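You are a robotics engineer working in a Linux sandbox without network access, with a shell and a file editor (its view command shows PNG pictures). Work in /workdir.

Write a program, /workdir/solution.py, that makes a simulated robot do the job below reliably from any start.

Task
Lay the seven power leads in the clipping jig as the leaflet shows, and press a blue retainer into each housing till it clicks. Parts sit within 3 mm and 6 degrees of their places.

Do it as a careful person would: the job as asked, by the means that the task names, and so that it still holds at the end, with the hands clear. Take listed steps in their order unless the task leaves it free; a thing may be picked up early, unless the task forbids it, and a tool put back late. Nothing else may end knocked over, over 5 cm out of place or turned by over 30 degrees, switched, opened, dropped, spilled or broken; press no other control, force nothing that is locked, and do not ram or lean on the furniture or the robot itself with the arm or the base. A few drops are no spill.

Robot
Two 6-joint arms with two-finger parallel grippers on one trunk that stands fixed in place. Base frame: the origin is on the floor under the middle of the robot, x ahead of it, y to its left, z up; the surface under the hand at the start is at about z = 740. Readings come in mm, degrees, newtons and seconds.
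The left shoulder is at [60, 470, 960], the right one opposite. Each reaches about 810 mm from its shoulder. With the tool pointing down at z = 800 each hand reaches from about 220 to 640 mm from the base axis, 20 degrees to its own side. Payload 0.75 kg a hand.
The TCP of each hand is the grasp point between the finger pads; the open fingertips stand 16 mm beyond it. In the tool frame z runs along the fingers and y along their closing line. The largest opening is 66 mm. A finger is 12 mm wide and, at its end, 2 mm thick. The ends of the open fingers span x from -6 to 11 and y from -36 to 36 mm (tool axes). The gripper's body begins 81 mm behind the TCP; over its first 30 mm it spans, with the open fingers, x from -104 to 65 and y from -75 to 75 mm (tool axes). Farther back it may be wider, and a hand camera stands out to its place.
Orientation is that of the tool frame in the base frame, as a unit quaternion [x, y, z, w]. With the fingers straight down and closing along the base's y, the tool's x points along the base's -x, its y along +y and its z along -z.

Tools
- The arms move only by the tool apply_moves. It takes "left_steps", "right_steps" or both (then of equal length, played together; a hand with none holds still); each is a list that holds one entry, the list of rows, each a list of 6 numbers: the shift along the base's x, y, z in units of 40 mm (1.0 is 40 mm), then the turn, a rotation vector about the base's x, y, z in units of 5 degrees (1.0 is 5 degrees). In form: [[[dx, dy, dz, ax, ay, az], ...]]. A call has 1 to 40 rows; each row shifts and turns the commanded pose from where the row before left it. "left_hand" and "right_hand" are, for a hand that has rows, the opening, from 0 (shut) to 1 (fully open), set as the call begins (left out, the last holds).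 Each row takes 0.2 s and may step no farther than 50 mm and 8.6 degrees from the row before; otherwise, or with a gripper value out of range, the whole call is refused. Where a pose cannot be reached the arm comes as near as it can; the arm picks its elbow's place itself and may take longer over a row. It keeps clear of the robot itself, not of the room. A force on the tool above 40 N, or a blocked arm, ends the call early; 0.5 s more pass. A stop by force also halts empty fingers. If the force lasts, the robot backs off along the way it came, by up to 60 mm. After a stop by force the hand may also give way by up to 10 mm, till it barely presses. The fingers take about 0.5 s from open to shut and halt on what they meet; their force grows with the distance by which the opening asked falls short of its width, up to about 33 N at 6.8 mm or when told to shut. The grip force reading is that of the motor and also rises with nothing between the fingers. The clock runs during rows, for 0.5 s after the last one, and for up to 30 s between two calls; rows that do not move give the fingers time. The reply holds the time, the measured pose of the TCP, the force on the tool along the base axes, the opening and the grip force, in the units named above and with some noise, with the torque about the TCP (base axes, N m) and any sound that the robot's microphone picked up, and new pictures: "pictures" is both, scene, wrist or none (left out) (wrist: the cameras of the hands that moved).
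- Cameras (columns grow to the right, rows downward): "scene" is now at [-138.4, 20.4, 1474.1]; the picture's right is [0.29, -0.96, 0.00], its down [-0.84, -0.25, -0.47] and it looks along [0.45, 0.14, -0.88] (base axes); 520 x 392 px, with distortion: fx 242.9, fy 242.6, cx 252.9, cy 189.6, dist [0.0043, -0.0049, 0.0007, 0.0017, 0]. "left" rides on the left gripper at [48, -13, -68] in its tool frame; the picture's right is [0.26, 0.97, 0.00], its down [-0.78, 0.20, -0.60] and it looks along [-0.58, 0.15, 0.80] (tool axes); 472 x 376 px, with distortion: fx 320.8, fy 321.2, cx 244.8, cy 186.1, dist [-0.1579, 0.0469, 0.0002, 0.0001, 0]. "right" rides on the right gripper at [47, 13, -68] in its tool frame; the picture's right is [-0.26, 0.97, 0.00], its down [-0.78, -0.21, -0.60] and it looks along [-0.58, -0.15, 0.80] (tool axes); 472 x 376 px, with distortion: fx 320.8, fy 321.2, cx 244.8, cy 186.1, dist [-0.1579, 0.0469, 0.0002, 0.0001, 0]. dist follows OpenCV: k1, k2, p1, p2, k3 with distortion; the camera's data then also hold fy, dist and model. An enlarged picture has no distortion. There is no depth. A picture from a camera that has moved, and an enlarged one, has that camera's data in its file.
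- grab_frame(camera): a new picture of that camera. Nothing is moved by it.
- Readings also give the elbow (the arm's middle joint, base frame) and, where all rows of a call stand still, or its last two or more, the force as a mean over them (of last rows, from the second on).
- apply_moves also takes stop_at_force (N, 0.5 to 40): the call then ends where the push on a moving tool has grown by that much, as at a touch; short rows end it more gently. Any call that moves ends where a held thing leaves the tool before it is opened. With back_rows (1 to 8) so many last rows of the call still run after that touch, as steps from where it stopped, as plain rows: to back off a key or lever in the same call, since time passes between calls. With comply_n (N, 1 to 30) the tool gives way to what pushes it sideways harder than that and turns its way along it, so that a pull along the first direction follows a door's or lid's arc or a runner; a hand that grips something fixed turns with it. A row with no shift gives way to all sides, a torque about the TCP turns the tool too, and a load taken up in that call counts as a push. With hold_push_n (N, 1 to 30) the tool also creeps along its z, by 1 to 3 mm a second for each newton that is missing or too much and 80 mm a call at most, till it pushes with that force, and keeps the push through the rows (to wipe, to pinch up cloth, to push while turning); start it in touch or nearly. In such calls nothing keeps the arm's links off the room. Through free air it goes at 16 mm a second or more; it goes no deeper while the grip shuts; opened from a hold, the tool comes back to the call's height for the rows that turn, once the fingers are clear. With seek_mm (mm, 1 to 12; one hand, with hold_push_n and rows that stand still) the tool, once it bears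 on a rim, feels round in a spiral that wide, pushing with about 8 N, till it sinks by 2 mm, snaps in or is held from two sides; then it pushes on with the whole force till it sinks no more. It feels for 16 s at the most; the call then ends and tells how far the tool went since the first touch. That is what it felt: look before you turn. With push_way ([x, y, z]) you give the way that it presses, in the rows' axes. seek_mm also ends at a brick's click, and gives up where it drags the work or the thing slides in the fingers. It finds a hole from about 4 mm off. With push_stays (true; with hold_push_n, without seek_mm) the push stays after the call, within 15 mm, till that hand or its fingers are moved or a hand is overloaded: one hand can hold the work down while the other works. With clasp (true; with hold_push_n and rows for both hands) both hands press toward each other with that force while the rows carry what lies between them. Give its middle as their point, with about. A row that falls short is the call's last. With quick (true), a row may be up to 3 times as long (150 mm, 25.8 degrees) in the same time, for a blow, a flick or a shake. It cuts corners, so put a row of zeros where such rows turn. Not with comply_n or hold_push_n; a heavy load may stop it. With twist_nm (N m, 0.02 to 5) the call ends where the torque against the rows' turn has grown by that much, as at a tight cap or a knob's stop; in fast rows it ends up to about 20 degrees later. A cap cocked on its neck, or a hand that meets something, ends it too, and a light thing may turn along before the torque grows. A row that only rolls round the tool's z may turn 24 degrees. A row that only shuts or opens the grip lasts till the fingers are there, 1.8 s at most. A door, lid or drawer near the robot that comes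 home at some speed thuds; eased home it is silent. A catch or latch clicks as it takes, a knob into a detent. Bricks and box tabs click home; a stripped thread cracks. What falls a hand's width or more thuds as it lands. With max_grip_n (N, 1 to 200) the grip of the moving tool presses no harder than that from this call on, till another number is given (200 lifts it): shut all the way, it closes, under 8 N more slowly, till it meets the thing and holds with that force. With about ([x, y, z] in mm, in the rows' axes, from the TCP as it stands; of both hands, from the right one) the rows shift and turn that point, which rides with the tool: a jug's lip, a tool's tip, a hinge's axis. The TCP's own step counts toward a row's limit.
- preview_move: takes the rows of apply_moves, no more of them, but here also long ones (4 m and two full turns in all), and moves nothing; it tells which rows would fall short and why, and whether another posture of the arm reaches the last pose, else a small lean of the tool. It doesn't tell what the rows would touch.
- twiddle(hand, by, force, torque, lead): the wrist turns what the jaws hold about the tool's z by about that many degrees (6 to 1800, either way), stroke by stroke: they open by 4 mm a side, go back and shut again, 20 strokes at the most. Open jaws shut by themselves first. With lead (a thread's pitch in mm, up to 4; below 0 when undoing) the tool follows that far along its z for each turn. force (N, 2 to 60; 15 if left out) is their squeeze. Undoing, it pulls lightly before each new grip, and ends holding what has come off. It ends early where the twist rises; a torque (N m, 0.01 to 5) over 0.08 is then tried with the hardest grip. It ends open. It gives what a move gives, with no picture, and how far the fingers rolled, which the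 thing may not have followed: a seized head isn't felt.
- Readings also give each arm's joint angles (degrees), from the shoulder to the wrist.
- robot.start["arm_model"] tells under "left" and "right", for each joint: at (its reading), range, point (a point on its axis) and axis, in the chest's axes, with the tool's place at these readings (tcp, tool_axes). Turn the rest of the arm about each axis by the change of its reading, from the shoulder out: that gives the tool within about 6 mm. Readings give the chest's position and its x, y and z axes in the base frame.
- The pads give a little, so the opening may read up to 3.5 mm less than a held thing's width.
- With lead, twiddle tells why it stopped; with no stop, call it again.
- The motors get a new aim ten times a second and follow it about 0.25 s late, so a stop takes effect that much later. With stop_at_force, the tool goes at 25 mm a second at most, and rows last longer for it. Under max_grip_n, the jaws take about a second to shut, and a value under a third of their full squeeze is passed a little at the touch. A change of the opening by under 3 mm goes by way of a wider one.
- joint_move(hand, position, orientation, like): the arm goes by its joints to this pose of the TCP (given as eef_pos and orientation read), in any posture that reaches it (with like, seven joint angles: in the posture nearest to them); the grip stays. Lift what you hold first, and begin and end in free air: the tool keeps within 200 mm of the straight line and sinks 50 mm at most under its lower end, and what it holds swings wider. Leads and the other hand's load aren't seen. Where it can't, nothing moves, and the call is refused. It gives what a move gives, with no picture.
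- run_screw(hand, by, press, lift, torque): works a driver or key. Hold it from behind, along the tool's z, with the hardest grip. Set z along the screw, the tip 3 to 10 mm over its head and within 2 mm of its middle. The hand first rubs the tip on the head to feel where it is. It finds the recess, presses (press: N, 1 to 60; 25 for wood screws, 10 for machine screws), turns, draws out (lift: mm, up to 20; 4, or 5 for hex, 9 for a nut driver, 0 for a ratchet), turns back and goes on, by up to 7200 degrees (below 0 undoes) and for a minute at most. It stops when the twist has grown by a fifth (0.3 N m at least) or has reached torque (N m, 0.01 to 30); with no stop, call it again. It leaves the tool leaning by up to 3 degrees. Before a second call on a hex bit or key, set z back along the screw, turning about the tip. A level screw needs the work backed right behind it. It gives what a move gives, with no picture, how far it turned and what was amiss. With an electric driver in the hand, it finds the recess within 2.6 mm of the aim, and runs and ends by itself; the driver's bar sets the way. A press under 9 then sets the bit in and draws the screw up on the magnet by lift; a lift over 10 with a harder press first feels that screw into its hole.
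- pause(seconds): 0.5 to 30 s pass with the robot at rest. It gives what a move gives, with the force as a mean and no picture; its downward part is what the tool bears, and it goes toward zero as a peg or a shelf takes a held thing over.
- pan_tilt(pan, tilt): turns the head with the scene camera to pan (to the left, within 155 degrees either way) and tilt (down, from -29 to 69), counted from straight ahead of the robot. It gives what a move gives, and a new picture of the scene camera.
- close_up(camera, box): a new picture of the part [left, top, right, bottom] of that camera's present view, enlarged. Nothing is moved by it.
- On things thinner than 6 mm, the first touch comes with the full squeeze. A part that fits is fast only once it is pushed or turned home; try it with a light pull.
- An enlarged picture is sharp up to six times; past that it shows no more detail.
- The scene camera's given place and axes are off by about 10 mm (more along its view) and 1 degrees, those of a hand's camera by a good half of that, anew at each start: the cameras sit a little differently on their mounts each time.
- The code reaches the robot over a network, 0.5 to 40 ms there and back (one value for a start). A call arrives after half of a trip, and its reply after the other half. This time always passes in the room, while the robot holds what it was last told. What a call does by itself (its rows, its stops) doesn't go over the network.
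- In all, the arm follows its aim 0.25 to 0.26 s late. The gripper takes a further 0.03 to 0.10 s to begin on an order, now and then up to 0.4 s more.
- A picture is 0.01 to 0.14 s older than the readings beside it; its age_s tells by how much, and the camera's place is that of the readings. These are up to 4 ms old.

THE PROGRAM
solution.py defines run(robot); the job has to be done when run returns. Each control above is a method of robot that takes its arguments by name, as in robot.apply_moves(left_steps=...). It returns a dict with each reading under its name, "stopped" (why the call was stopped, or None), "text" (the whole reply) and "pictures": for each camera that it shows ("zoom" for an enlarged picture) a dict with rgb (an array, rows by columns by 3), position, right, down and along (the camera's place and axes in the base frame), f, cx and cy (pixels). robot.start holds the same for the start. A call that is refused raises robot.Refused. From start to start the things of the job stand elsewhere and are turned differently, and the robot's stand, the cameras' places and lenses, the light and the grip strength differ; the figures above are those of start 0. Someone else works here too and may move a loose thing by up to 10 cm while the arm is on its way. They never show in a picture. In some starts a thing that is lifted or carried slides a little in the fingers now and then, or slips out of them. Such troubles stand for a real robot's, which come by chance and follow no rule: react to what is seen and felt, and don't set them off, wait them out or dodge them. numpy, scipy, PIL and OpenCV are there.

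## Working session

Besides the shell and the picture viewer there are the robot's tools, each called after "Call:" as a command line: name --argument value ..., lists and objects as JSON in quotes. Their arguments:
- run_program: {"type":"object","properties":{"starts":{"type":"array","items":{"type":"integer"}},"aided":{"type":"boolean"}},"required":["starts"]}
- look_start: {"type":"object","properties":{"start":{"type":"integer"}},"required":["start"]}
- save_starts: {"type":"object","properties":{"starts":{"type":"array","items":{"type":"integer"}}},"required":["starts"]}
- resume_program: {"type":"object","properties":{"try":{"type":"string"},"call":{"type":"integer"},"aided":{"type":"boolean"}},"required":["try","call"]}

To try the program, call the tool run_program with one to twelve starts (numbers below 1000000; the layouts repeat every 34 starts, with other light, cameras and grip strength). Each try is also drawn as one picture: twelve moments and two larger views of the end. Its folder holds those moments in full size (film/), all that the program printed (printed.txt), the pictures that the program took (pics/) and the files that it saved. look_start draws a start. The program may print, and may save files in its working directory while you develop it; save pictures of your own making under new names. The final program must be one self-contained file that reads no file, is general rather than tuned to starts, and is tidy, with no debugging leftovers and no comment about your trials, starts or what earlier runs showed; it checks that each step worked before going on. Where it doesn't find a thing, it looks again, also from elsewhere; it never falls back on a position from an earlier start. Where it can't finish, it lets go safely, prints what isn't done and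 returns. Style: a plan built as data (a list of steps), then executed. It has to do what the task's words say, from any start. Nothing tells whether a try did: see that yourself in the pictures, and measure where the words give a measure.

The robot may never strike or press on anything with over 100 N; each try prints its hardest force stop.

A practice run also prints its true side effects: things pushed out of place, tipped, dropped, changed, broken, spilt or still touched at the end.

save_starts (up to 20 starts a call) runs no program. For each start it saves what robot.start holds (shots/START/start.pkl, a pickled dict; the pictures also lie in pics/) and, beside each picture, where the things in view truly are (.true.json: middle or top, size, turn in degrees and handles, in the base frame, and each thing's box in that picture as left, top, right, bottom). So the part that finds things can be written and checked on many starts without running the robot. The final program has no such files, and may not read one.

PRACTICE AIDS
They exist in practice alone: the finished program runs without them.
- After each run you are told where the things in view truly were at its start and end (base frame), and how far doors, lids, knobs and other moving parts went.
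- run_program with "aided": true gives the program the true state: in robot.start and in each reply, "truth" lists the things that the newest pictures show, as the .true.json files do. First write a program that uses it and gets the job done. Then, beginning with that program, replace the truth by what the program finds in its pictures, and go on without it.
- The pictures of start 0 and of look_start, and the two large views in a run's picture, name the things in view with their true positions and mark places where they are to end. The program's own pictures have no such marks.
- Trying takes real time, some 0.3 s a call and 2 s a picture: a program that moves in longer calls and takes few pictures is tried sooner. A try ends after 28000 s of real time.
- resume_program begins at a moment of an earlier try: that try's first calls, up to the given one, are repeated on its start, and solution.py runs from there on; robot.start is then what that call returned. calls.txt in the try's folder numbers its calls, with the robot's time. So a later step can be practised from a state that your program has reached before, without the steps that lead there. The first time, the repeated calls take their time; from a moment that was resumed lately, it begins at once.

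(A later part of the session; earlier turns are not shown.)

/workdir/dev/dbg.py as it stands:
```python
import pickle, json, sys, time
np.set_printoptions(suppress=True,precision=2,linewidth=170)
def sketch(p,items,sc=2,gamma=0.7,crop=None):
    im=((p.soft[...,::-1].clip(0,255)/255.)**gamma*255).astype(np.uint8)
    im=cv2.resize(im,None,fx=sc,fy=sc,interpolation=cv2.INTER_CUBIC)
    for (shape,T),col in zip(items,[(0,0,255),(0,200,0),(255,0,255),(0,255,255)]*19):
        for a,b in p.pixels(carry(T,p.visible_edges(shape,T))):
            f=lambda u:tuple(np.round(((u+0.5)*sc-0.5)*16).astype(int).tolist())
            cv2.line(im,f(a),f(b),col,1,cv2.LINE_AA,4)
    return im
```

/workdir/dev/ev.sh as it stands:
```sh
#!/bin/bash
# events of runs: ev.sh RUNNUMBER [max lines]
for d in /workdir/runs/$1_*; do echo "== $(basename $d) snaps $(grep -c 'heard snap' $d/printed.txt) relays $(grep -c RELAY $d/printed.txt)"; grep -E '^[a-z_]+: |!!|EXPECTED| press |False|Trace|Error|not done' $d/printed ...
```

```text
truly, at the end (base frame, mm): power lead middle [526.0, 85.0, 758.0], turned -88.0 degrees; power lead middle [526.0, 125.0, 759.0], turned -91.0 degrees; power lead middle [527.0, 165.0, 758.0], turned -91.0 degrees; power lead middle [527.0, 45.0, 758.0], turned -90.0 degrees; power lead middle [527.0, 5.0, 758.0], turned -90.0 degrees; power lead middle [527.0, -35.0, 758.0], turned -90.0 degrees; power lead middle [526.0, -75.0, 758.0], turned -90.0 degrees; power lead retainer middle [522.0, 165.0, 758.0], turned -91.0 degrees; power lead retainer middle [521.0, 125.0, 759.0], turned -91.0 degrees; power lead retainer middle [521.0, 85.0, 758.0], turned -88.0 degrees; power lead retainer middle [522.0, 45.0, 758.0], turned -90.0 degrees; power lead retainer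 middle [522.0, 5.0, 759.0], turned -90.0 degrees; power lead retainer middle [522.0, -35.0, 758.0], turned -90.0 degrees; power lead retainer middle [521.0, -75.0, 759.0], turned -90.0 degrees; orange test lead middle [348.0, 511.0, 743.0]; pink test lead middle [348.0, 432.0, 743.0]
==================================================================================================================================================================================================================================================================================================================================================================================================================================================================================================================================================================================================================================================================================================================================================================================================================================================================================================================================================================================================================================================================================================================================================================================================================================================================================================================================================================================================================================================================================================================================================================================================================================================================================================================================================================================================================================================================================================================================================================================================================================================================================================================================================================================================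======================================================================================================================================================================================================================================================================================================================================================
 583.8 END [3, 3, 3, 3, 3, 3, 3] calls 543

start 75: the program ran to its end; ended at 557 s after 520 calls; force stops 0; side effects: none; picture: runs/029_start75/film.png
truly, at the start (base frame, mm): power lead middle [574.0, 158.0, 750.0], turned -127.0 degrees; power lead middle [609.0, 232.0, 750.0], turned -102.0 degrees; power lead middle [528.0, 313.0, 750.0], turned -73.0 degrees; power lead middle [582.0, -191.0, 750.0], turned -104.0 degrees; power lead middle [413.0, -205.0, 750.0], turned -103.0 degrees; power lead middle [661.0, -264.0, 750.0], turned -85.0 degrees; power lead middle [396.0, -290.0, 750.0], turned -94.0 degrees; power lead retainer middle [310.0, 196.0, 754.0], turned -90.0 degrees; power lead retainer middle [308.0, 157.0, 754.0], turned -95.0 degrees; power lead retainer middle [305.0, 117.0, 754.0], turned -91.0 degrees; power lead retainer middle [302.0, 77.0, 754.0], turned -94.0 degrees; power lead retainer middle [299.0, 37.0, 754.0], turned -91.0 degrees; power lead retainer middle [297.0, -3.0, 754.0], turned -92.0 degrees; power lead retainer middle [294.0, -41.0, 754.0], turned -100.0 degrees; retainer rest middle [302.0, 77.0, 745.0], turned -94.0 degrees; pink lead small plug middle [401.0, 364.0, 746.0], turned -90.0 degrees
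truly, at the end (base frame, mm): power lead middle [527.0, 35.0, 758.0], turned -90.0 degrees; power lead middle [527.0, 75.0, 758.0], turned -90.0 degrees; power lead middle [527.0, 115.0, 758.0], turned -90.0 degrees; power lead middle [527.0, -5.0, 758.0], turned -90.0 degrees; power lead middle [527.0, -45.0, 758.0], turned -90.0 degrees; power lead middle [527.0, -85.0, 758.0], turned -90.0 degrees; power lead middle [526.0, -125.0, 758.0], turned -90.0 degrees; power lead retainer middle [522.0, 115.0, 759.0], turned -90.0 degrees; power lead retainer middle [522.0, 75.0, 759.0], turned -90.0 degrees; power lead retainer middle [522.0, 35.0, 759.0], turned -90.0 degrees; power lead retainer middle [522.0, -5.0, 759.0], turned -90.0 degrees; power lead retainer middle [522.0, -45.0, 758.0], turned -90.0 degrees; power lead retainer middle [522.0, -85.0, 758.0], turned -90.0 degrees; power lead retainer middle [521.0, -125.0, 758.0], turned -90.0 degrees; orange test lead middle [348.0, 461.0, 743.0]; green test lead middle [348.0, 540.0, 743.0]
===================================================================================================================================================================================================================================================================================================================================================================================================================================================================================================================================================================================================================================================================================================================================================================================================================================================================================================================================================================================================================================================================================================================================================================================================================================================================================================================================================================================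=====================================================================================================================================================================================================================================================================================================================================================================================================================================================================================================================================================================================================================================================================================================================================================================================================================================================================================================================================================================================================================================================================================================================================================================
 557.1 END [3, 3, 3, 3, 3, 3, 3] calls 520

start 81: the program ran to its end; ended at 624 s after 571 calls; force stops 0; side effects: none; picture: runs/029_start81/film.png
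truly, at the start (base frame, mm): power lead middle [442.0, 236.0, 750.0], turned -87.0 degrees; power lead middle [491.0, 280.0, 750.0], turned -98.0 degrees; power lead middle [394.0, 324.0, 750.0], turned -88.0 degrees; power lead middle [602.0, -71.0, 750.0], turned -59.0 degrees; power lead middle [405.0, -168.0, 750.0], turned -108.0 degrees; power lead middle [481.0, -231.0, 750.0], turned -117.0 degrees; power lead middle [376.0, -274.0, 750.0], turned -102.0 degrees; power lead retainer middle [234.0, 196.0, 754.0], turned -79.0 degrees; power lead retainer middle [238.0, 157.0, 754.0], turned -84.0 degrees; power lead retainer middle [243.0, 117.0, 754.0], turned -80.0 degrees; power lead retainer middle [248.0, 78.0, 754.0], turned -83.0 degrees; power lead retainer middle [253.0, 37.0, 754.0], turned -80.0 degrees; power lead retainer middle [258.0, -2.0, 754.0], turned -81.0 degrees; power lead retainer middle [262.0, -40.0, 754.0], turned -89.0 degrees; retainer rest middle [247.0, 78.0, 745.0], turned -83.0 degrees
truly, at the end (base frame, mm): power lead middle [477.0, 86.0, 758.0], turned -90.0 degrees; power lead middle [477.0, 125.0, 758.0], turned -90.0 degrees; power lead middle [477.0, 165.0, 758.0], turned -90.0 degrees; power lead middle [477.0, 45.0, 758.0], turned -90.0 degrees; power lead middle [477.0, 5.0, 758.0], turned -90.0 degrees; power lead middle [477.0, -35.0, 758.0], turned -88.0 degrees; power lead middle [476.0, -75.0, 758.0], turned -89.0 degrees; power lead retainer middle [472.0, 165.0, 758.0], turned -90.0 degrees; power lead retainer middle [472.0, 125.0, 759.0], turned -90.0 degrees; power lead retainer middle [472.0, 86.0, 759.0], turned -90.0 degrees; power lead retainer middle [472.0, 5.0, 759.0], turned -90.0 degrees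; power lead retainer middle [472.0, -75.0, 758.0], turned -89.0 degrees; power lead retainer middle [472.0, 45.0, 758.0], turned -90.0 degrees; power lead retainer middle [472.0, -35.0, 758.0], turned -88.0 degrees; orange lead small plug middle [351.0, 493.0, 746.0], turned -90.0 degrees; orange test lead middle [298.0, 511.0, 743.0]
==============================================================================================================================================================================================================================================================================================================================================================================================================================================================================================================================================================================================================================================================================================================================================================================================================================================================================================================================================================================================================================================================================================================================================================================================================================================================================================================================================================================================================================================================================================================================================================================================================================================================================================================================================================================================================================================================================================================================================================================================================================================================================================================================================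==========================================================================================================================================================================================================================================================================================================================================================================================================
 623.7 END [3, 3, 3, 3, 3, 3, 3] calls 571

start 82: the program ran to its end; ended at 638 s after 599 calls; force stops 0; side effects: none; picture: runs/029_start82/film.png
truly, at the start (base frame, mm): power lead middle [537.0, 307.0, 750.0], turned -90.0 degrees; power lead middle [403.0, 353.0, 750.0], turned -80.0 degrees; power lead middle [591.0, 419.0, 750.0], turned -88.0 degrees; power lead middle [530.0, -15.0, 750.0], turned -90.0 degrees; power lead middle [451.0, -80.0, 750.0], turned -79.0 degrees; power lead middle [545.0, -84.0, 750.0], turned -56.0 degrees; power lead middle [427.0, -179.0, 750.0], turned -74.0 degrees; power lead retainer middle [238.0, 176.0, 754.0], turned -74.0 degrees; power lead retainer middle [246.0, 138.0, 754.0], turned -79.0 degrees; power lead retainer middle [255.0, 98.0, 754.0], turned -75.0 degrees; power lead retainer middle [263.0, 59.0, 754.0], turned -77.0 degrees; power lead retainer middle [272.0, 20.0, 754.0], turned -75.0 degrees; power lead retainer middle [281.0, -19.0, 754.0], turned -76.0 degrees; power lead retainer middle [289.0, -57.0, 754.0], turned -84.0 degrees; retainer rest middle [263.0, 59.0, 745.0], turned -78.0 degrees; pink lead small plug middle [351.0, 514.0, 746.0], turned -90.0 degrees
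truly, at the end (base frame, mm): power lead middle [477.0, 185.0, 758.0], turned -90.0 degrees; power lead middle [477.0, 225.0, 758.0], turned -90.0 degrees; power lead middle [477.0, 265.0, 758.0], turned -91.0 degrees; power lead middle [477.0, 145.0, 758.0], turned -90.0 degrees; power lead middle [477.0, 105.0, 758.0], turned -90.0 degrees; power lead middle [477.0, 25.0, 758.0], turned -90.0 degrees; power lead middle [477.0, 65.0, 758.0], turned -90.0 degrees; power lead retainer middle [472.0, 185.0, 758.0], turned -90.0 degrees; power lead retainer middle [472.0, 145.0, 758.0], turned -90.0 degrees; power lead retainer middle [472.0, 105.0, 759.0], turned -90.0 degrees; power lead retainer middle [472.0, 65.0, 758.0], turned -90.0 degrees; power lead retainer middle [472.0, 25.0, 759.0], turned -90.0 degrees; pink lead small plug middle [351.0, 514.0, 746.0], turned -90.0 degrees; pink test lead middle [298.0, 532.0, 743.0]; pink lead large plug middle [400.0, 544.0, 747.0], turned -90.0 degrees; orange lead small plug middle [351.0, 593.0, 746.0], turned -90.0 degrees
======================================================================================================================================================================================================================================================================================================================================================================================================================================================================================================================================================================================================================================================================================================================================================================================================================================================================================================================================================================================================================================================================================================================================================================================================================================================================================================================================================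==================================================================================================================================================================================================================================================================================================================================================================================================================================================================================================================================================================================================================================================================================================================================================================================================================================================================================================================================================================================================================================================================================================================================================================================================
 638.0 END [3, 3, 3, 3, 3, 3, 3] calls 599

start 83: the program ran to its end; ended at 629 s after 560 calls; force stops 0; side effects: none; picture: runs/029_start83/film.png
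truly, at the start (base frame, mm): power lead middle [619.0, 220.0, 750.0], turned -119.0 degrees; power lead middle [608.0, 341.0, 750.0], turned -83.0 degrees; power lead middle [645.0, 401.0, 750.0], turned -115.0 degrees; power lead middle [603.0, -95.0, 750.0], turned -76.0 degrees; power lead middle [405.0, -154.0, 750.0], turned -94.0 degrees; power lead middle [574.0, -154.0, 750.0], turned -80.0 degrees; power lead middle [415.0, -211.0, 750.0], turned -111.0 degrees; power lead retainer middle [348.0, 340.0, 754.0], turned -98.0 degrees; power lead retainer middle [340.0, 301.0, 754.0], turned -102.0 degrees; power lead retainer middle [332.0, 261.0, 754.0], turned -99.0 degrees; power lead retainer middle [324.0, 223.0, 754.0], turned -101.0 degrees; power lead retainer middle [316.0, 183.0, 754.0], turned -99.0 degrees; power lead retainer middle [308.0, 144.0, 754.0], turned -100.0 degrees; power lead retainer middle [301.0, 106.0, 754.0], turned -107.0 degrees; retainer rest middle [324.0, 223.0, 745.0], turned -101.0 degrees; pink lead small plug middle [401.0, 464.0, 746.0], turned -90.0 degrees
truly, at the end (base frame, mm): power lead middle [527.0, 135.0, 758.0], turned -90.0 degrees; power lead middle [527.0, 175.0, 758.0], turned -90.0 degrees; power lead middle [527.0, 215.0, 758.0], turned -90.0 degrees; power lead middle [527.0, 95.0, 758.0], turned -90.0 degrees; power lead middle [527.0, 15.0, 758.0], turned -90.0 degrees; power lead middle [527.0, 55.0, 758.0], turned -90.0 degrees; power lead middle [527.0, -25.0, 758.0], turned -90.0 degrees; power lead retainer middle [522.0, 175.0, 758.0], turned -90.0 degrees; power lead retainer middle [522.0, 135.0, 758.0], turned -90.0 degrees; power lead retainer middle [522.0, 95.0, 759.0], turned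 -90.0 degrees; power lead retainer middle [522.0, 55.0, 758.0], turned -90.0 degrees; power lead retainer middle [522.0, -25.0, 759.0], turned -90.0 degrees; power lead retainer middle [522.0, 15.0, 759.0], turned -90.0 degrees; pink test lead middle [348.0, 482.0, 743.0]; pink lead small plug middle [401.0, 464.0, 746.0], turned -90.0 degrees; orange test lead middle [348.0, 561.0, 743.0]
======================================================================================================================================================================================================================================================================================================================================================================================================================================================================================================================================================================================================================================================================================================================================================================================================================================================================================================================================================================================================================================================================================================================================================================================================================================================================================================================================================================================================================================================================================================================================================================================================================================================================================================================================================================================================================================================================================================================================================================================================================================================================================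==================================================================================================================================================================================================================================================================================================================================================================================================================================================================
 629.0 END [3, 3, 3, 3, 3, 3, 3] calls 560

start 84: the program ran to its end; ended at 548 s after 524 calls; force stops 0; side effects: none; picture: runs/029_start84/film.png
truly, at the start (base frame, mm): power lead middle [446.0, 210.0, 750.0], turned -117.0 degrees; power lead middle [530.0, 258.0, 750.0], turned -115.0 degrees; power lead middle [458.0, 354.0, 750.0], turned -95.0 degrees; power lead middle [538.0, -120.0, 750.0], turned -69.0 degrees; power lead middle [555.0, -198.0, 750.0], turned -91.0 degrees; power lead middle [593.0, -249.0, 750.0], turned -62.0 degrees; power lead middle [406.0, -255.0, 750.0], turned -84.0 degrees; power lead retainer middle [321.0, 171.0, 754.0], turned -88.0 degrees; power lead retainer middle [320.0, 132.0, 754.0], turned -93.0 degrees; power lead retainer middle [318.0, 91.0, 754.0], turned -89.0 degrees; power lead retainer middle [317.0, 52.0, 754.0], turned -92.0 degrees; power lead retainer middle [315.0, 11.0, 754.0], turned -89.0 degrees; power lead retainer middle [314.0, -29.0, 754.0], turned -90.0 degrees; power lead retainer middle [313.0, -67.0, 754.0], turned -98.0 degrees; retainer rest middle [316.0, 52.0, 745.0], turned -92.0 degrees; pink lead small plug middle [351.0, 414.0, 746.0], turned -90.0 degrees
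truly, at the end (base frame, mm): power lead middle [477.0, 85.0, 758.0], turned -90.0 degrees; power lead middle [477.0, 125.0, 758.0], turned -90.0 degrees; power lead middle [477.0, 165.0, 758.0], turned -90.0 degrees; power lead middle [477.0, 5.0, 758.0], turned -90.0 degrees; power lead middle [477.0, -35.0, 758.0], turned -90.0 degrees; power lead middle [476.0, -75.0, 758.0], turned -88.0 degrees; power lead middle [477.0, 45.0, 758.0], turned -90.0 degrees; power lead retainer middle [472.0, 165.0, 759.0], turned -90.0 degrees; power lead retainer middle [472.0, 125.0, 758.0], turned -90.0 degrees; power lead retainer middle [472.0, 85.0, 759.0], turned -90.0 degrees; power lead retainer middle [472.0, 45.0, 758.0], turned -90.0 degrees; power lead retainer middle [472.0, 5.0, 758.0], turned -90.0 degrees; power lead retainer middle [472.0, -35.0, 758.0], turned -90.0 degrees; power lead retainer middle [471.0, -75.0, 759.0], turned -88.0 degrees; orange lead small plug middle [351.0, 493.0, 746.0], turned -90.0 degrees; orange test lead middle [298.0, 511.0, 743.0]
==========================================================================================================================================================================================================================================================================================================================================================================================================================================================================================================================================================================================================================================================================================================================================================================================================================================================================================================================================================================================================================================================================================================================================================================================================================================================================================================================================================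==============================================================================================================================================================================================================================================================================================================================================================================================================================================================================================================================================================================================================================================================================================================================================================================================================================================================================================================================================================================================================================================================================================================================================================================================
 547.9 END [3, 3, 3, 3, 3, 3, 3] calls 524

start 85: the program ran to its end; ended at 564 s after 525 calls; force stops 0; side effects: none; picture: runs/029_start85/film.png
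truly, at the start (base frame, mm): power lead middle [532.0, 150.0, 750.0], turned -126.0 degrees; power lead middle [343.0, 265.0, 750.0], turned -95.0 degrees; power lead middle [547.0, 256.0, 750.0], turned -85.0 degrees; power lead middle [546.0, -172.0, 750.0], turned -86.0 degrees; power lead middle [496.0, -220.0, 750.0], turned -92.0 degrees; power lead middle [569.0, -291.0, 750.0], turned -108.0 degrees; power lead middle [369.0, -260.0, 750.0], turned -75.0 degrees; power lead retainer middle [285.0, 5.0, 754.0], turned -89.0 degrees; power lead retainer middle [283.0, -34.0, 754.0], turned -93.0 degrees; power lead retainer middle [281.0, -75.0, 754.0], turned -90.0 degrees; power lead retainer middle [280.0, -114.0, 754.0], turned -92.0 degrees; power lead retainer middle [278.0, -155.0, 754.0], turned -89.0 degrees; power lead retainer middle [276.0, -194.0, 754.0], turned -91.0 degrees; power lead retainer middle [275.0, -233.0, 754.0], turned -98.0 degrees; retainer rest middle [279.0, -114.0, 745.0], turned -92.0 degrees; pink lead small plug middle [351.0, 364.0, 746.0], turned -90.0 degrees
truly, at the end (base frame, mm): power lead middle [476.0, 36.0, 758.0], turned -91.0 degrees; power lead middle [477.0, 115.0, 758.0], turned -90.0 degrees; power lead middle [477.0, 75.0, 758.0], turned -90.0 degrees; power lead middle [476.0, -5.0, 758.0], turned -90.0 degrees; power lead middle [477.0, -44.0, 758.0], turned -90.0 degrees; power lead middle [477.0, -124.0, 758.0], turned -90.0 degrees; power lead middle [477.0, -85.0, 758.0], turned -90.0 degrees; power lead retainer middle [472.0, 115.0, 759.0], turned -90.0 degrees; power lead retainer middle [472.0, 75.0, 759.0], turned -90.0 degrees; power lead retainer middle [471.0, 36.0, 759.0], turned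 -91.0 degrees; orange lead small plug middle [351.0, 443.0, 746.0], turned -90.0 degrees; green lead small plug middle [351.0, 522.0, 746.0], turned -90.0 degrees; orange test lead middle [298.0, 461.0, 743.0]; orange lead large plug middle [400.0, 473.0, 747.0], turned -90.0 degrees; green test lead middle [298.0, 540.0, 743.0]; green lead large plug middle [400.0, 552.0, 747.0], turned -90.0 degrees
==========================================================================================================================================================================================================================================================================================================================================================================================================================================================================================================================================================================================================================================================================================================================================================================================================================================================================================================================================================================================================================================================================================================================================================================================================================================================================================================================================================================================================================================================================================================================================================================================================================================================================================================================================================================================================================================================================================================================================================================================================================================================================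==============================================================================================================================================================================================================================================================================================================================================================================================================================================================================
 563.5 END [3, 3, 3, 3, 3, 3, 3] calls 525

start 86: the program ran to its end; ended at 593 s after 552 calls; force stops 0; side effects: none; picture: runs/029_start86/film.png
truly, at the start (base frame, mm): power lead middle [495.0, 219.0, 750.0], turned -110.0 degrees; power lead middle [420.0, 300.0, 750.0], turned -99.0 degrees; power lead middle [466.0, 358.0, 750.0], turned -91.0 degrees; power lead middle [475.0, -142.0, 750.0], turned -88.0 degrees; power lead middle [391.0, -191.0, 750.0], turned -101.0 degrees; power lead middle [496.0, -216.0, 750.0], turned -90.0 degrees; power lead middle [364.0, -269.0, 750.0], turned -120.0 degrees; power lead retainer middle [270.0, 107.0, 754.0], turned -94.0 degrees; power lead retainer middle [265.0, 68.0, 754.0], turned -99.0 degrees; power lead retainer middle [259.0, 28.0, 754.0], turned -95.0 degrees; power lead retainer middle [254.0, -11.0, 754.0], turned -98.0 degrees; power lead retainer middle [248.0, -51.0, 754.0], turned -95.0 degrees; power lead retainer middle [243.0, -91.0, 754.0], turned -96.0 degrees; power lead retainer middle [238.0, -129.0, 754.0], turned -104.0 degrees; retainer rest middle [253.0, -11.0, 745.0], turned -98.0 degrees; pink lead small plug middle [351.0, 414.0, 746.0], turned -90.0 degrees
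truly, at the end (base frame, mm): power lead middle [477.0, 85.0, 758.0], turned -91.0 degrees; power lead middle [477.0, 126.0, 758.0], turned -90.0 degrees; power lead middle [477.0, 165.0, 758.0], turned -90.0 degrees; power lead middle [477.0, 45.0, 758.0], turned -91.0 degrees; power lead middle [476.0, 5.0, 758.0], turned -89.0 degrees; power lead middle [477.0, -34.0, 758.0], turned -90.0 degrees; power lead middle [477.0, -74.0, 758.0], turned -90.0 degrees; power lead retainer middle [472.0, 165.0, 758.0], turned -90.0 degrees; power lead retainer middle [472.0, 45.0, 759.0], turned -91.0 degrees; power lead retainer middle [472.0, 126.0, 759.0], turned -90.0 degrees; power lead retainer middle [472.0, -34.0, 758.0], turned -90.0 degrees; power lead retainer middle [472.0, 86.0, 759.0], turned -91.0 degrees; power lead retainer middle [471.0, 5.0, 759.0], turned -89.0 degrees; power lead retainer middle [472.0, -74.0, 759.0], turned -90.0 degrees; orange lead small plug middle [351.0, 493.0, 746.0], turned -90.0 degrees; orange test lead middle [298.0, 511.0, 743.0]
==========================================================================================================================================================================================================================================================================================================================================================================================================================================================================================================================================================================================================================================================================================================================================================================================================================================================================================================================================================================================================================================================================================================================================================================================================================================================================================================================================================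==============================================================================================================================================================================================================================================================================================================================================================================================================================================================================================================================================================================================================================================================================================================================================================================================================================================================================================================================================================================================================================================================================================================================================================================================
 592.5 END [3, 3, 3, 3, 3, 3, 3] calls 552

start 87: the program ran to its end; ended at 578 s after 555 calls; force stops 0; side effects: none; picture: runs/029_start87/film.png
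truly, at the start (base frame, mm): power lead middle [544.0, 271.0, 750.0], turned -60.0 degrees; power lead middle [380.0, 273.0, 750.0], turned -64.0 degrees; power lead middle [435.0, 357.0, 750.0], turned -53.0 degrees; power lead middle [564.0, -124.0, 750.0], turned -79.0 degrees; power lead middle [416.0, -124.0, 750.0], turned -75.0 degrees; power lead middle [617.0, -225.0, 750.0], turned -93.0 degrees; power lead middle [370.0, -240.0, 750.0], turned -90.0 degrees; power lead retainer middle [291.0, 117.0, 754.0], turned -100.0 degrees; power lead retainer middle [282.0, 79.0, 754.0], turned -105.0 degrees; power lead retainer middle [272.0, 39.0, 754.0], turned -101.0 degrees; power lead retainer middle [263.0, 1.0, 754.0], turned -104.0 degrees; power lead retainer middle [253.0, -39.0, 754.0], turned -101.0 degrees; power lead retainer middle [244.0, -77.0, 754.0], turned -102.0 degrees; power lead retainer middle [235.0, -115.0, 754.0], turned -110.0 degrees; retainer rest middle [263.0, 1.0, 745.0], turned -104.0 degrees; pink lead small plug middle [351.0, 414.0, 746.0], turned -90.0 degrees
truly, at the end (base frame, mm): power lead middle [477.0, 85.0, 758.0], turned -90.0 degrees; power lead middle [477.0, 125.0, 758.0], turned -90.0 degrees; power lead middle [477.0, 165.0, 758.0], turned -90.0 degrees; power lead middle [477.0, 5.0, 758.0], turned -90.0 degrees; power lead middle [477.0, 45.0, 758.0], turned -90.0 degrees; power lead middle [477.0, -35.0, 758.0], turned -90.0 degrees; power lead middle [476.0, -75.0, 758.0], turned -90.0 degrees; power lead retainer middle [472.0, 165.0, 758.0], turned -90.0 degrees; power lead retainer middle [472.0, 5.0, 759.0], turned -90.0 degrees; power lead retainer middle [472.0, 125.0, 758.0], turned -90.0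 degrees; power lead retainer middle [472.0, -35.0, 759.0], turned -90.0 degrees; power lead retainer middle [472.0, 85.0, 758.0], turned -90.0 degrees; power lead retainer middle [472.0, 45.0, 759.0], turned -90.0 degrees; power lead retainer middle [471.0, -75.0, 759.0], turned -90.0 degrees; orange lead small plug middle [351.0, 493.0, 746.0], turned -90.0 degrees; orange test lead middle [298.0, 511.0, 743.0]
===============================================================================================================================================================================================================================================================================================================================================================================================================================================================================================================================================================================================================================================================================================================================================================================================================================================================================================================================================================================================================================================================================================================================================================================================================================================================================================================================================================================================================================================================================================================================================================================================================================================================================================================================================================================================================================================================================================================================================================================================================================================================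=========================================================================================================================================================================================================================================================================================================================================================================================================================================================================================
 577.8 END [3, 3, 3, 3, 3, 3, 3] calls 555

start 110: the program ran to its end; ended at 661 s after 628 calls; force stops 0; side effects: none; picture: runs/029_start110/film.png
truly, at the start (base frame, mm): power lead middle [583.0, 232.0, 750.0], turned -94.0 degrees; power lead middle [697.0, 246.0, 750.0], turned -106.0 degrees; power lead middle [627.0, 325.0, 750.0], turned -96.0 degrees; power lead middle [634.0, -122.0, 750.0], turned -85.0 degrees; power lead middle [549.0, -216.0, 750.0], turned -86.0 degrees; power lead middle [716.0, -193.0, 750.0], turned -84.0 degrees; power lead middle [628.0, -245.0, 750.0], turned -91.0 degrees; power lead retainer middle [457.0, 180.0, 754.0], turned -92.0 degrees; power lead retainer middle [453.0, 141.0, 754.0], turned -97.0 degrees; power lead retainer middle [449.0, 100.0, 754.0], turned -93.0 degrees; power lead retainer middle [445.0, 61.0, 754.0], turned -96.0 degrees; power lead retainer middle [441.0, 20.0, 754.0], turned -93.0 degrees; power lead retainer middle [437.0, -19.0, 754.0], turned -94.0 degrees; power lead retainer middle [433.0, -58.0, 754.0], turned -102.0 degrees; retainer rest middle [445.0, 61.0, 745.0], turned -96.0 degrees
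truly, at the end (base frame, mm): power lead middle [627.0, 85.0, 758.0], turned -90.0 degrees; power lead middle [626.0, 126.0, 758.0], turned -91.0 degrees; power lead middle [626.0, 165.0, 759.0], turned -89.0 degrees; power lead middle [626.0, 5.0, 758.0], turned -92.0 degrees; power lead middle [626.0, -35.0, 758.0], turned -89.0 degrees; power lead middle [626.0, 45.0, 758.0], turned -93.0 degrees; power lead middle [627.0, -75.0, 758.0], turned -90.0 degrees; power lead retainer middle [621.0, 126.0, 759.0], turned -91.0 degrees; power lead retainer middle [622.0, 85.0, 758.0], turned -90.0 degrees; power lead retainer middle [621.0, 46.0, 759.0], turned -93.0 degrees; power lead retainer middle [622.0, 6.0, 759.0], turned -92.0 degrees; power lead retainer middle [622.0, -35.0, 759.0], turned -89.0 degrees; power lead retainer middle [622.0, -75.0, 758.0], turned -90.0 degrees; orange test lead middle [448.0, 511.0, 743.0]; pink test lead middle [448.0, 432.0, 743.0]; green test lead middle [448.0, 591.0, 743.0]
==================================================================================================================================================================================================================================================================================================================================================================================================================================================================================================================================================================================================================================================================================================================================================================================================================================================================================================================================================================================================================================================================================================================================================================================================================================================================================================================================================================================================================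======================================================================================================================================================================================================================================================================================================================================================================================================================================================================================================================================================================================================================================================================================================================================================================================================================================================================================================================================================================================================================================================================================================================================
 660.9 END [3, 3, 3, 3, 3, 3, 3] calls 628
```

```bash
cd /workdir/dev; ./ev.sh 029 10
```

```text
== 029_start110 snaps 7 relays 1
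 470.8 press 0 call 431
 606.3 press 3 call 573
== 029_start70 snaps 7 relays 2
== 029_start73 snaps 7 relays 2
== 029_start74 snaps 7 relays 1
== 029_start75 snaps 7 relays 0
== 029_start81 snaps 7 relays 1
 491.9 press 1 call 440
== 029_start82 snaps 7 relays 3
== 029_start83 snaps 7 relays 2
== 029_start84 snaps 7 relays 0
== 029_start85 snaps 7 relays 0
== 029_start86 snaps 7 relays 1
== 029_start87 snaps 7 relays 0
```

View /workdir/runs/029_start110/film.png

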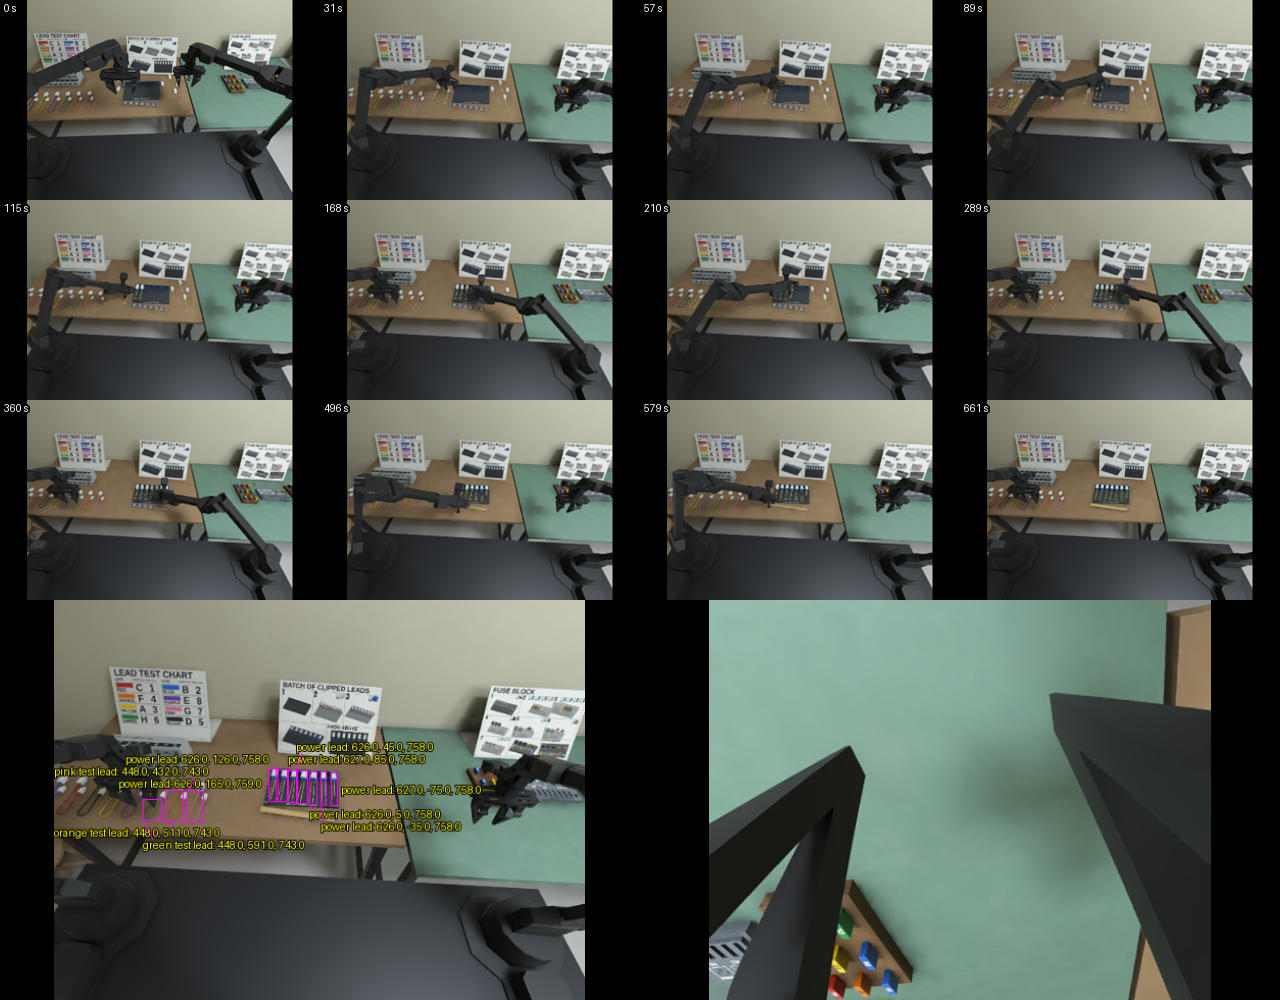

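```bash
cd /workdir/dev; grep -v '^=' ../runs/029_start81/printed.txt | cut -c1-170 | awk '$1>478 && $1<515' | grep -v 'sight' | head -50;  grep -v '^=' ../runs/029_start110/printed.txt | cut -c1-170 | awk '$1>594 && $1<607' | grep -v 'sight' | head -50
```

```text
 478.1   nudge [ 2. -0.  0.] tip [-52.3  40.6   6.3] F [-12.  10.   1.] held [-42.7  40.7   6.3   0.1   0.5  -0.2]
 478.9   nudge [ 2. -0.  0.] tip [-51.1  40.1   6.3] F [-11.  10.   2.] held [-41.6  40.1   6.3   0.1   0.5  -0.1]
 479.6   nudge [ 2. -0.  0.] tip [-48.8  40.2   6.3] F [-12.  10.   1.] held [-39.3  40.3   6.3   0.1   0.5  -0.1]
 480.4   nudge [ 2. -0.  0.] tip [-46.8  39.2   6.6] F [-12.  10.   2.] held [-37.3  39.3   6.6   0.1   0.5  -0.2]
 481.1   nudge [ 2.  0. -0.] tip [-46.7  39.1   6.2] F [-13.  11.   3.] held [-37.2  39.1   6.1   0.3   0.7  -0.2]
 481.9   nudge [2. 0. 0.] tip [-46.7  38.8   6. ] F [-18.  15.   5.] held [-37.2  38.9   5.9   0.6   1.   -0.2]
 482.6   lean 1.5 tip [-46.5  38.9   6. ] F [-20.  16.   5.] held [-37.   38.9   5.8   0.6   1.3  -0.1]
 483.4   lean 3 tip [-46.5  38.8   6.1] F [-20.  13.   5.] held [-37.   38.9   5.9   0.5   1.3  -0. ]
 484.3   lean 5 tip [-46.4  38.8   6.1] F [-14.   7.   6.] held [-36.9  38.9   5.9   0.5   1.3   0.1]
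 485.3   lean 7 tip [-46.4  38.8   6.1] F [-20.  10.   5.] held [-36.9  38.9   5.9   0.5   1.3   0.1]
 486.2   lean 10 tip [-46.3  38.7   6. ] F [-23.  10.   7.] held [-36.7  38.8   5.9   0.5   1.3   0.2]
 489.9   mv l tip [-37.5  35.8  47.7] err [ 3.2 -1.5  1.2] b [-0.9  1.1 -0.5] F [ 7. -7. -5.] w 33.9
 491.9    fit#181 call 439 jig sup 0.86/302 d [-0.26 -0.18  0.04 -0.07  0.09  0.1 ] chi 0.7
 491.9    fit#182 call 440 hou sup 0.93/102 d [ 0.04  0.42  0.02 -0.05 -0.11  0.01] chi 1.2
 491.9    fit#183 call 440 hou sup 0.92/102 d [ 0.24  0.44 -0.24 -0.15 -0.63 -0.05] chi 0.5
 491.9 examined 1 2 
 491.9 press 1 call 440
 494.3   mv l tip [-37.8  36.3  78.2] err [-0.5  0.2 -1.8] b [0.7 0.3 0.2] F [ 0. -1. -6.] w 52.8
 497.6   mv l tip [-84.4  40.8  38.4] err [-0.8  0.8 -0.1] b [0. 0. 0.] F [-0. -1.  3.] w 52.8
 497.6    fit#184 call 444 jig sup 0.90/270 d [-0.25 -0.09  0.    0.03  0.03 -0.01] chi 0.3
 500.0   mv l tip [-84.   39.5  13. ] err [-0.3 -0.5  0.5] b [-0.4  0.4 -0.1] F [-4.  6.  3.] w 0.0
 501.3   mv l tip [-68.7  41.2   7.5] err [-0.1  1.2 -1. ] b [-0.6  0.2  0.2] F [-4.  7.  4.] w 0.0
 502.1   nudge [ 2.  -0.7  0.6] tip [-66.4  39.2   8.1] F [-5.  8.  3.]
 502.8   nudge [2.  0.5 0.2] tip [-65.2  39.1   8.3] F [-5.  7.  3.]
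 503.6   nudge [2.  0.6 0.2] tip [-61.9  40.6   8.6] F [-5.  6.  3.]
 504.3   nudge [ 2.  -0.4 -0.1] tip [-60.1  39.6   9. ] F [-4.  8.  3.]
 505.1   nudge [ 2.   0.3 -0.3] tip [-58.4  41.    8.4] F [-4.  6.  4.]
 505.8   nudge [ 2.  -0.6  0. ] tip [-55.8  40.5   8.7] F [-4.  7.  3.]
 506.6   nudge [ 2.  -0.3 -0.1] tip [-55.8  39.7   8. ] F [-6.  7.  3.]
 507.3   nudge [2.  0.2 0.3] tip [-53.3  40.6   8.2] F [-5.  7.  4.]
 508.1   nudge [ 2.  -0.3  0.2] tip [-51.5  38.7   8.1] F [-6.  7.  4.]
 508.8   !! heard snap
 508.8   nudge [2. 0. 0.] tip [-50.5  35.9   8.5] F [-6.  7.  2.]
 511.0   mv l tip [-68.   40.8  43.7] err [0.7 0.8 0.2] b [-0.6  0.8 -0.3] F [ 5. -7. -5.] w 0.0
 512.7    fit#185 call 459 jig sup 0.95/313 d [-0.15  0.06 -0.13  0.04  0.01 -0.  ] chi 0.6
 512.7    fit#186 call 460 hou sup 0.89/81 d [-0.15  0.39  0.04 -0.01 -0.1   0.  ] chi 1.2
 512.7    fit#187 call 460 hou sup 0.96/89 d [-0.05  0.4   0.13  0.06 -1.1  -0.12] chi 0.5
 512.7 examined 1 3 
 512.7 clip 2 call 460
 512.7 insert 2 call 460
 512.7 approach left retainer [-268.  113.    2.    0.    0.    6.] cost 9.0 grasp [0. 4. 0.] skew 0 end [-36.  80.   6.   0.   0.   0.]  stretch 364 543 call 460
 594.5   nudge [ 2.  0. -0.] tip [-44.7 119.    9.3] F [-10.   7.   3.] held [-39.4 119.3   6.4  -0.5   0.1  -1.2]
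 595.3   nudge [ 2.  0. -0.] tip [-43.1 119.1   9.7] F [-10.   6.   3.] held [-37.7 119.4   6.8  -0.5   0.1  -1.2]
 596.0   nudge [ 2.  0. -0.] tip [-41.5 119.    8.6] F [-11.   8.   3.] held [-36.2 119.3   5.7  -0.5   0.3  -1. ]
 596.7   nudge [2. 0. 0.] tip [-41.5 119.    8.5] F [-14.   8.   4.] held [-36.1 119.4   5.6  -0.5   0.4  -1. ]
 597.5   nudge [2. 0. 0.] tip [-41.4 118.8   8.3] F [-19.  10.   7.] held [-36.1 119.2   5.3  -0.3   0.8  -0.9]
 598.2   lean 1.5 tip [-41.2 118.8   8.1] F [-14.   7.   8.] held [-35.9 119.2   5.1  -0.2   1.   -0.8]
 598.9   lean 3 tip [-41.1 118.8   8.1] F [-20.   9.   8.] held [-35.8 119.2   5.1  -0.3   0.9  -0.7]
 599.9   lean 5 tip [-40.8 118.9   8. ] F [-28.  14.  10.] held [-35.5 119.3   5.   -0.2   1.   -0.7]
 600.8   lean 7 tip [-40.7 118.9   8.2] F [-19.   5.   9.] held [-35.4 119.3   5.2  -0.2   1.   -0.6]
 601.7   lean 10 tip [-40.6 119.    8.1] F [-24.   6.  10.] held [-35.3 119.4   5.1  -0.2   0.9  -0.5]
 605.2   mv l tip [-46.4 126.6  47.4] err [-1.5 -0.5 -1.1] b [ 0.7 -0.4  0.1] F [11. -8. -4.] w 34.0
 606.3    fit#215 call 572 jig sup 0.79/230 d [ 0.39 -0.27  0.15 -0.03 -0.06  0.02] chi 0.8
 606.3    fit#216 call 573 hou sup 0.82/84 d [-1.42  0.32 -0.04 -0.01 -0.08  0.24] chi 3.0
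 606.3    fit#217 call 573 hou sup 0.96/84 d [-0.73  0.29  0.22 -0.18 -4.22 -0.5 ] chi 1.2
 606.3 examined 3 2 
 606.3 press 3 call 573
```

```bash
cd /workdir/dev; ls; wc -l src/*; cat build.sh; cat ev.sh
```

```text
build.sh
calfing.py
calshape.py
calshape2.py
dbg.py
e1.py
e2.py
ed.py
ev.sh
hooks.py
kin.py
lagfit.py
lagplot.py
lib0.py
mont.py
plot.py
rec.py
replay.py
shapes.py
src
src_v1
src_v2
src_v3
src_v4
src_v5
src_v6
stiff.py
t_blue.py
t_burnt.py
t_cal.py
t_fing.py
t_first.py
t_plan.py
t_reach.py
t_scene.py
t_seat.py
t_sides.py
t_slide.py
t_spot.py
t_survey.py
t_wrist.py
top.py
vis.py
x_drop.py
x_lean.py
x_short.py
x_slip.py
  188 src/1_geometry.py
  154 src/2_pictures.py
  195 src/3_finding.py
  383 src/4_arm.py
   98 src/5_ways.py
  506 src/6_job.py
 1524 total
#!/bin/bash
cd /workdir/dev
if [ "$1" = final ]; then cat src/*.py > ../solution.py; else cat src/*.py dbg.py hooks.py $1 > ../solution.py; fi
python3 -c "
import ast;ast.parse(open('/workdir/solution.py').read())"
#!/bin/bash
# events of runs: ev.sh RUNNUMBER [max lines]
for d in /workdir/runs/$1_*; do echo "== $(basename $d) snaps $(grep -c 'heard snap' $d/printed.txt) relays $(grep -c RELAY $d/printed.txt)"; grep -E '^[a-z_]+: |!!|EXPECTED| press |False|Trace|Error|not done' $d/printed.txt | grep -v 'heard snap' | cut -c1-150 | head -${2:-14}; done
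```

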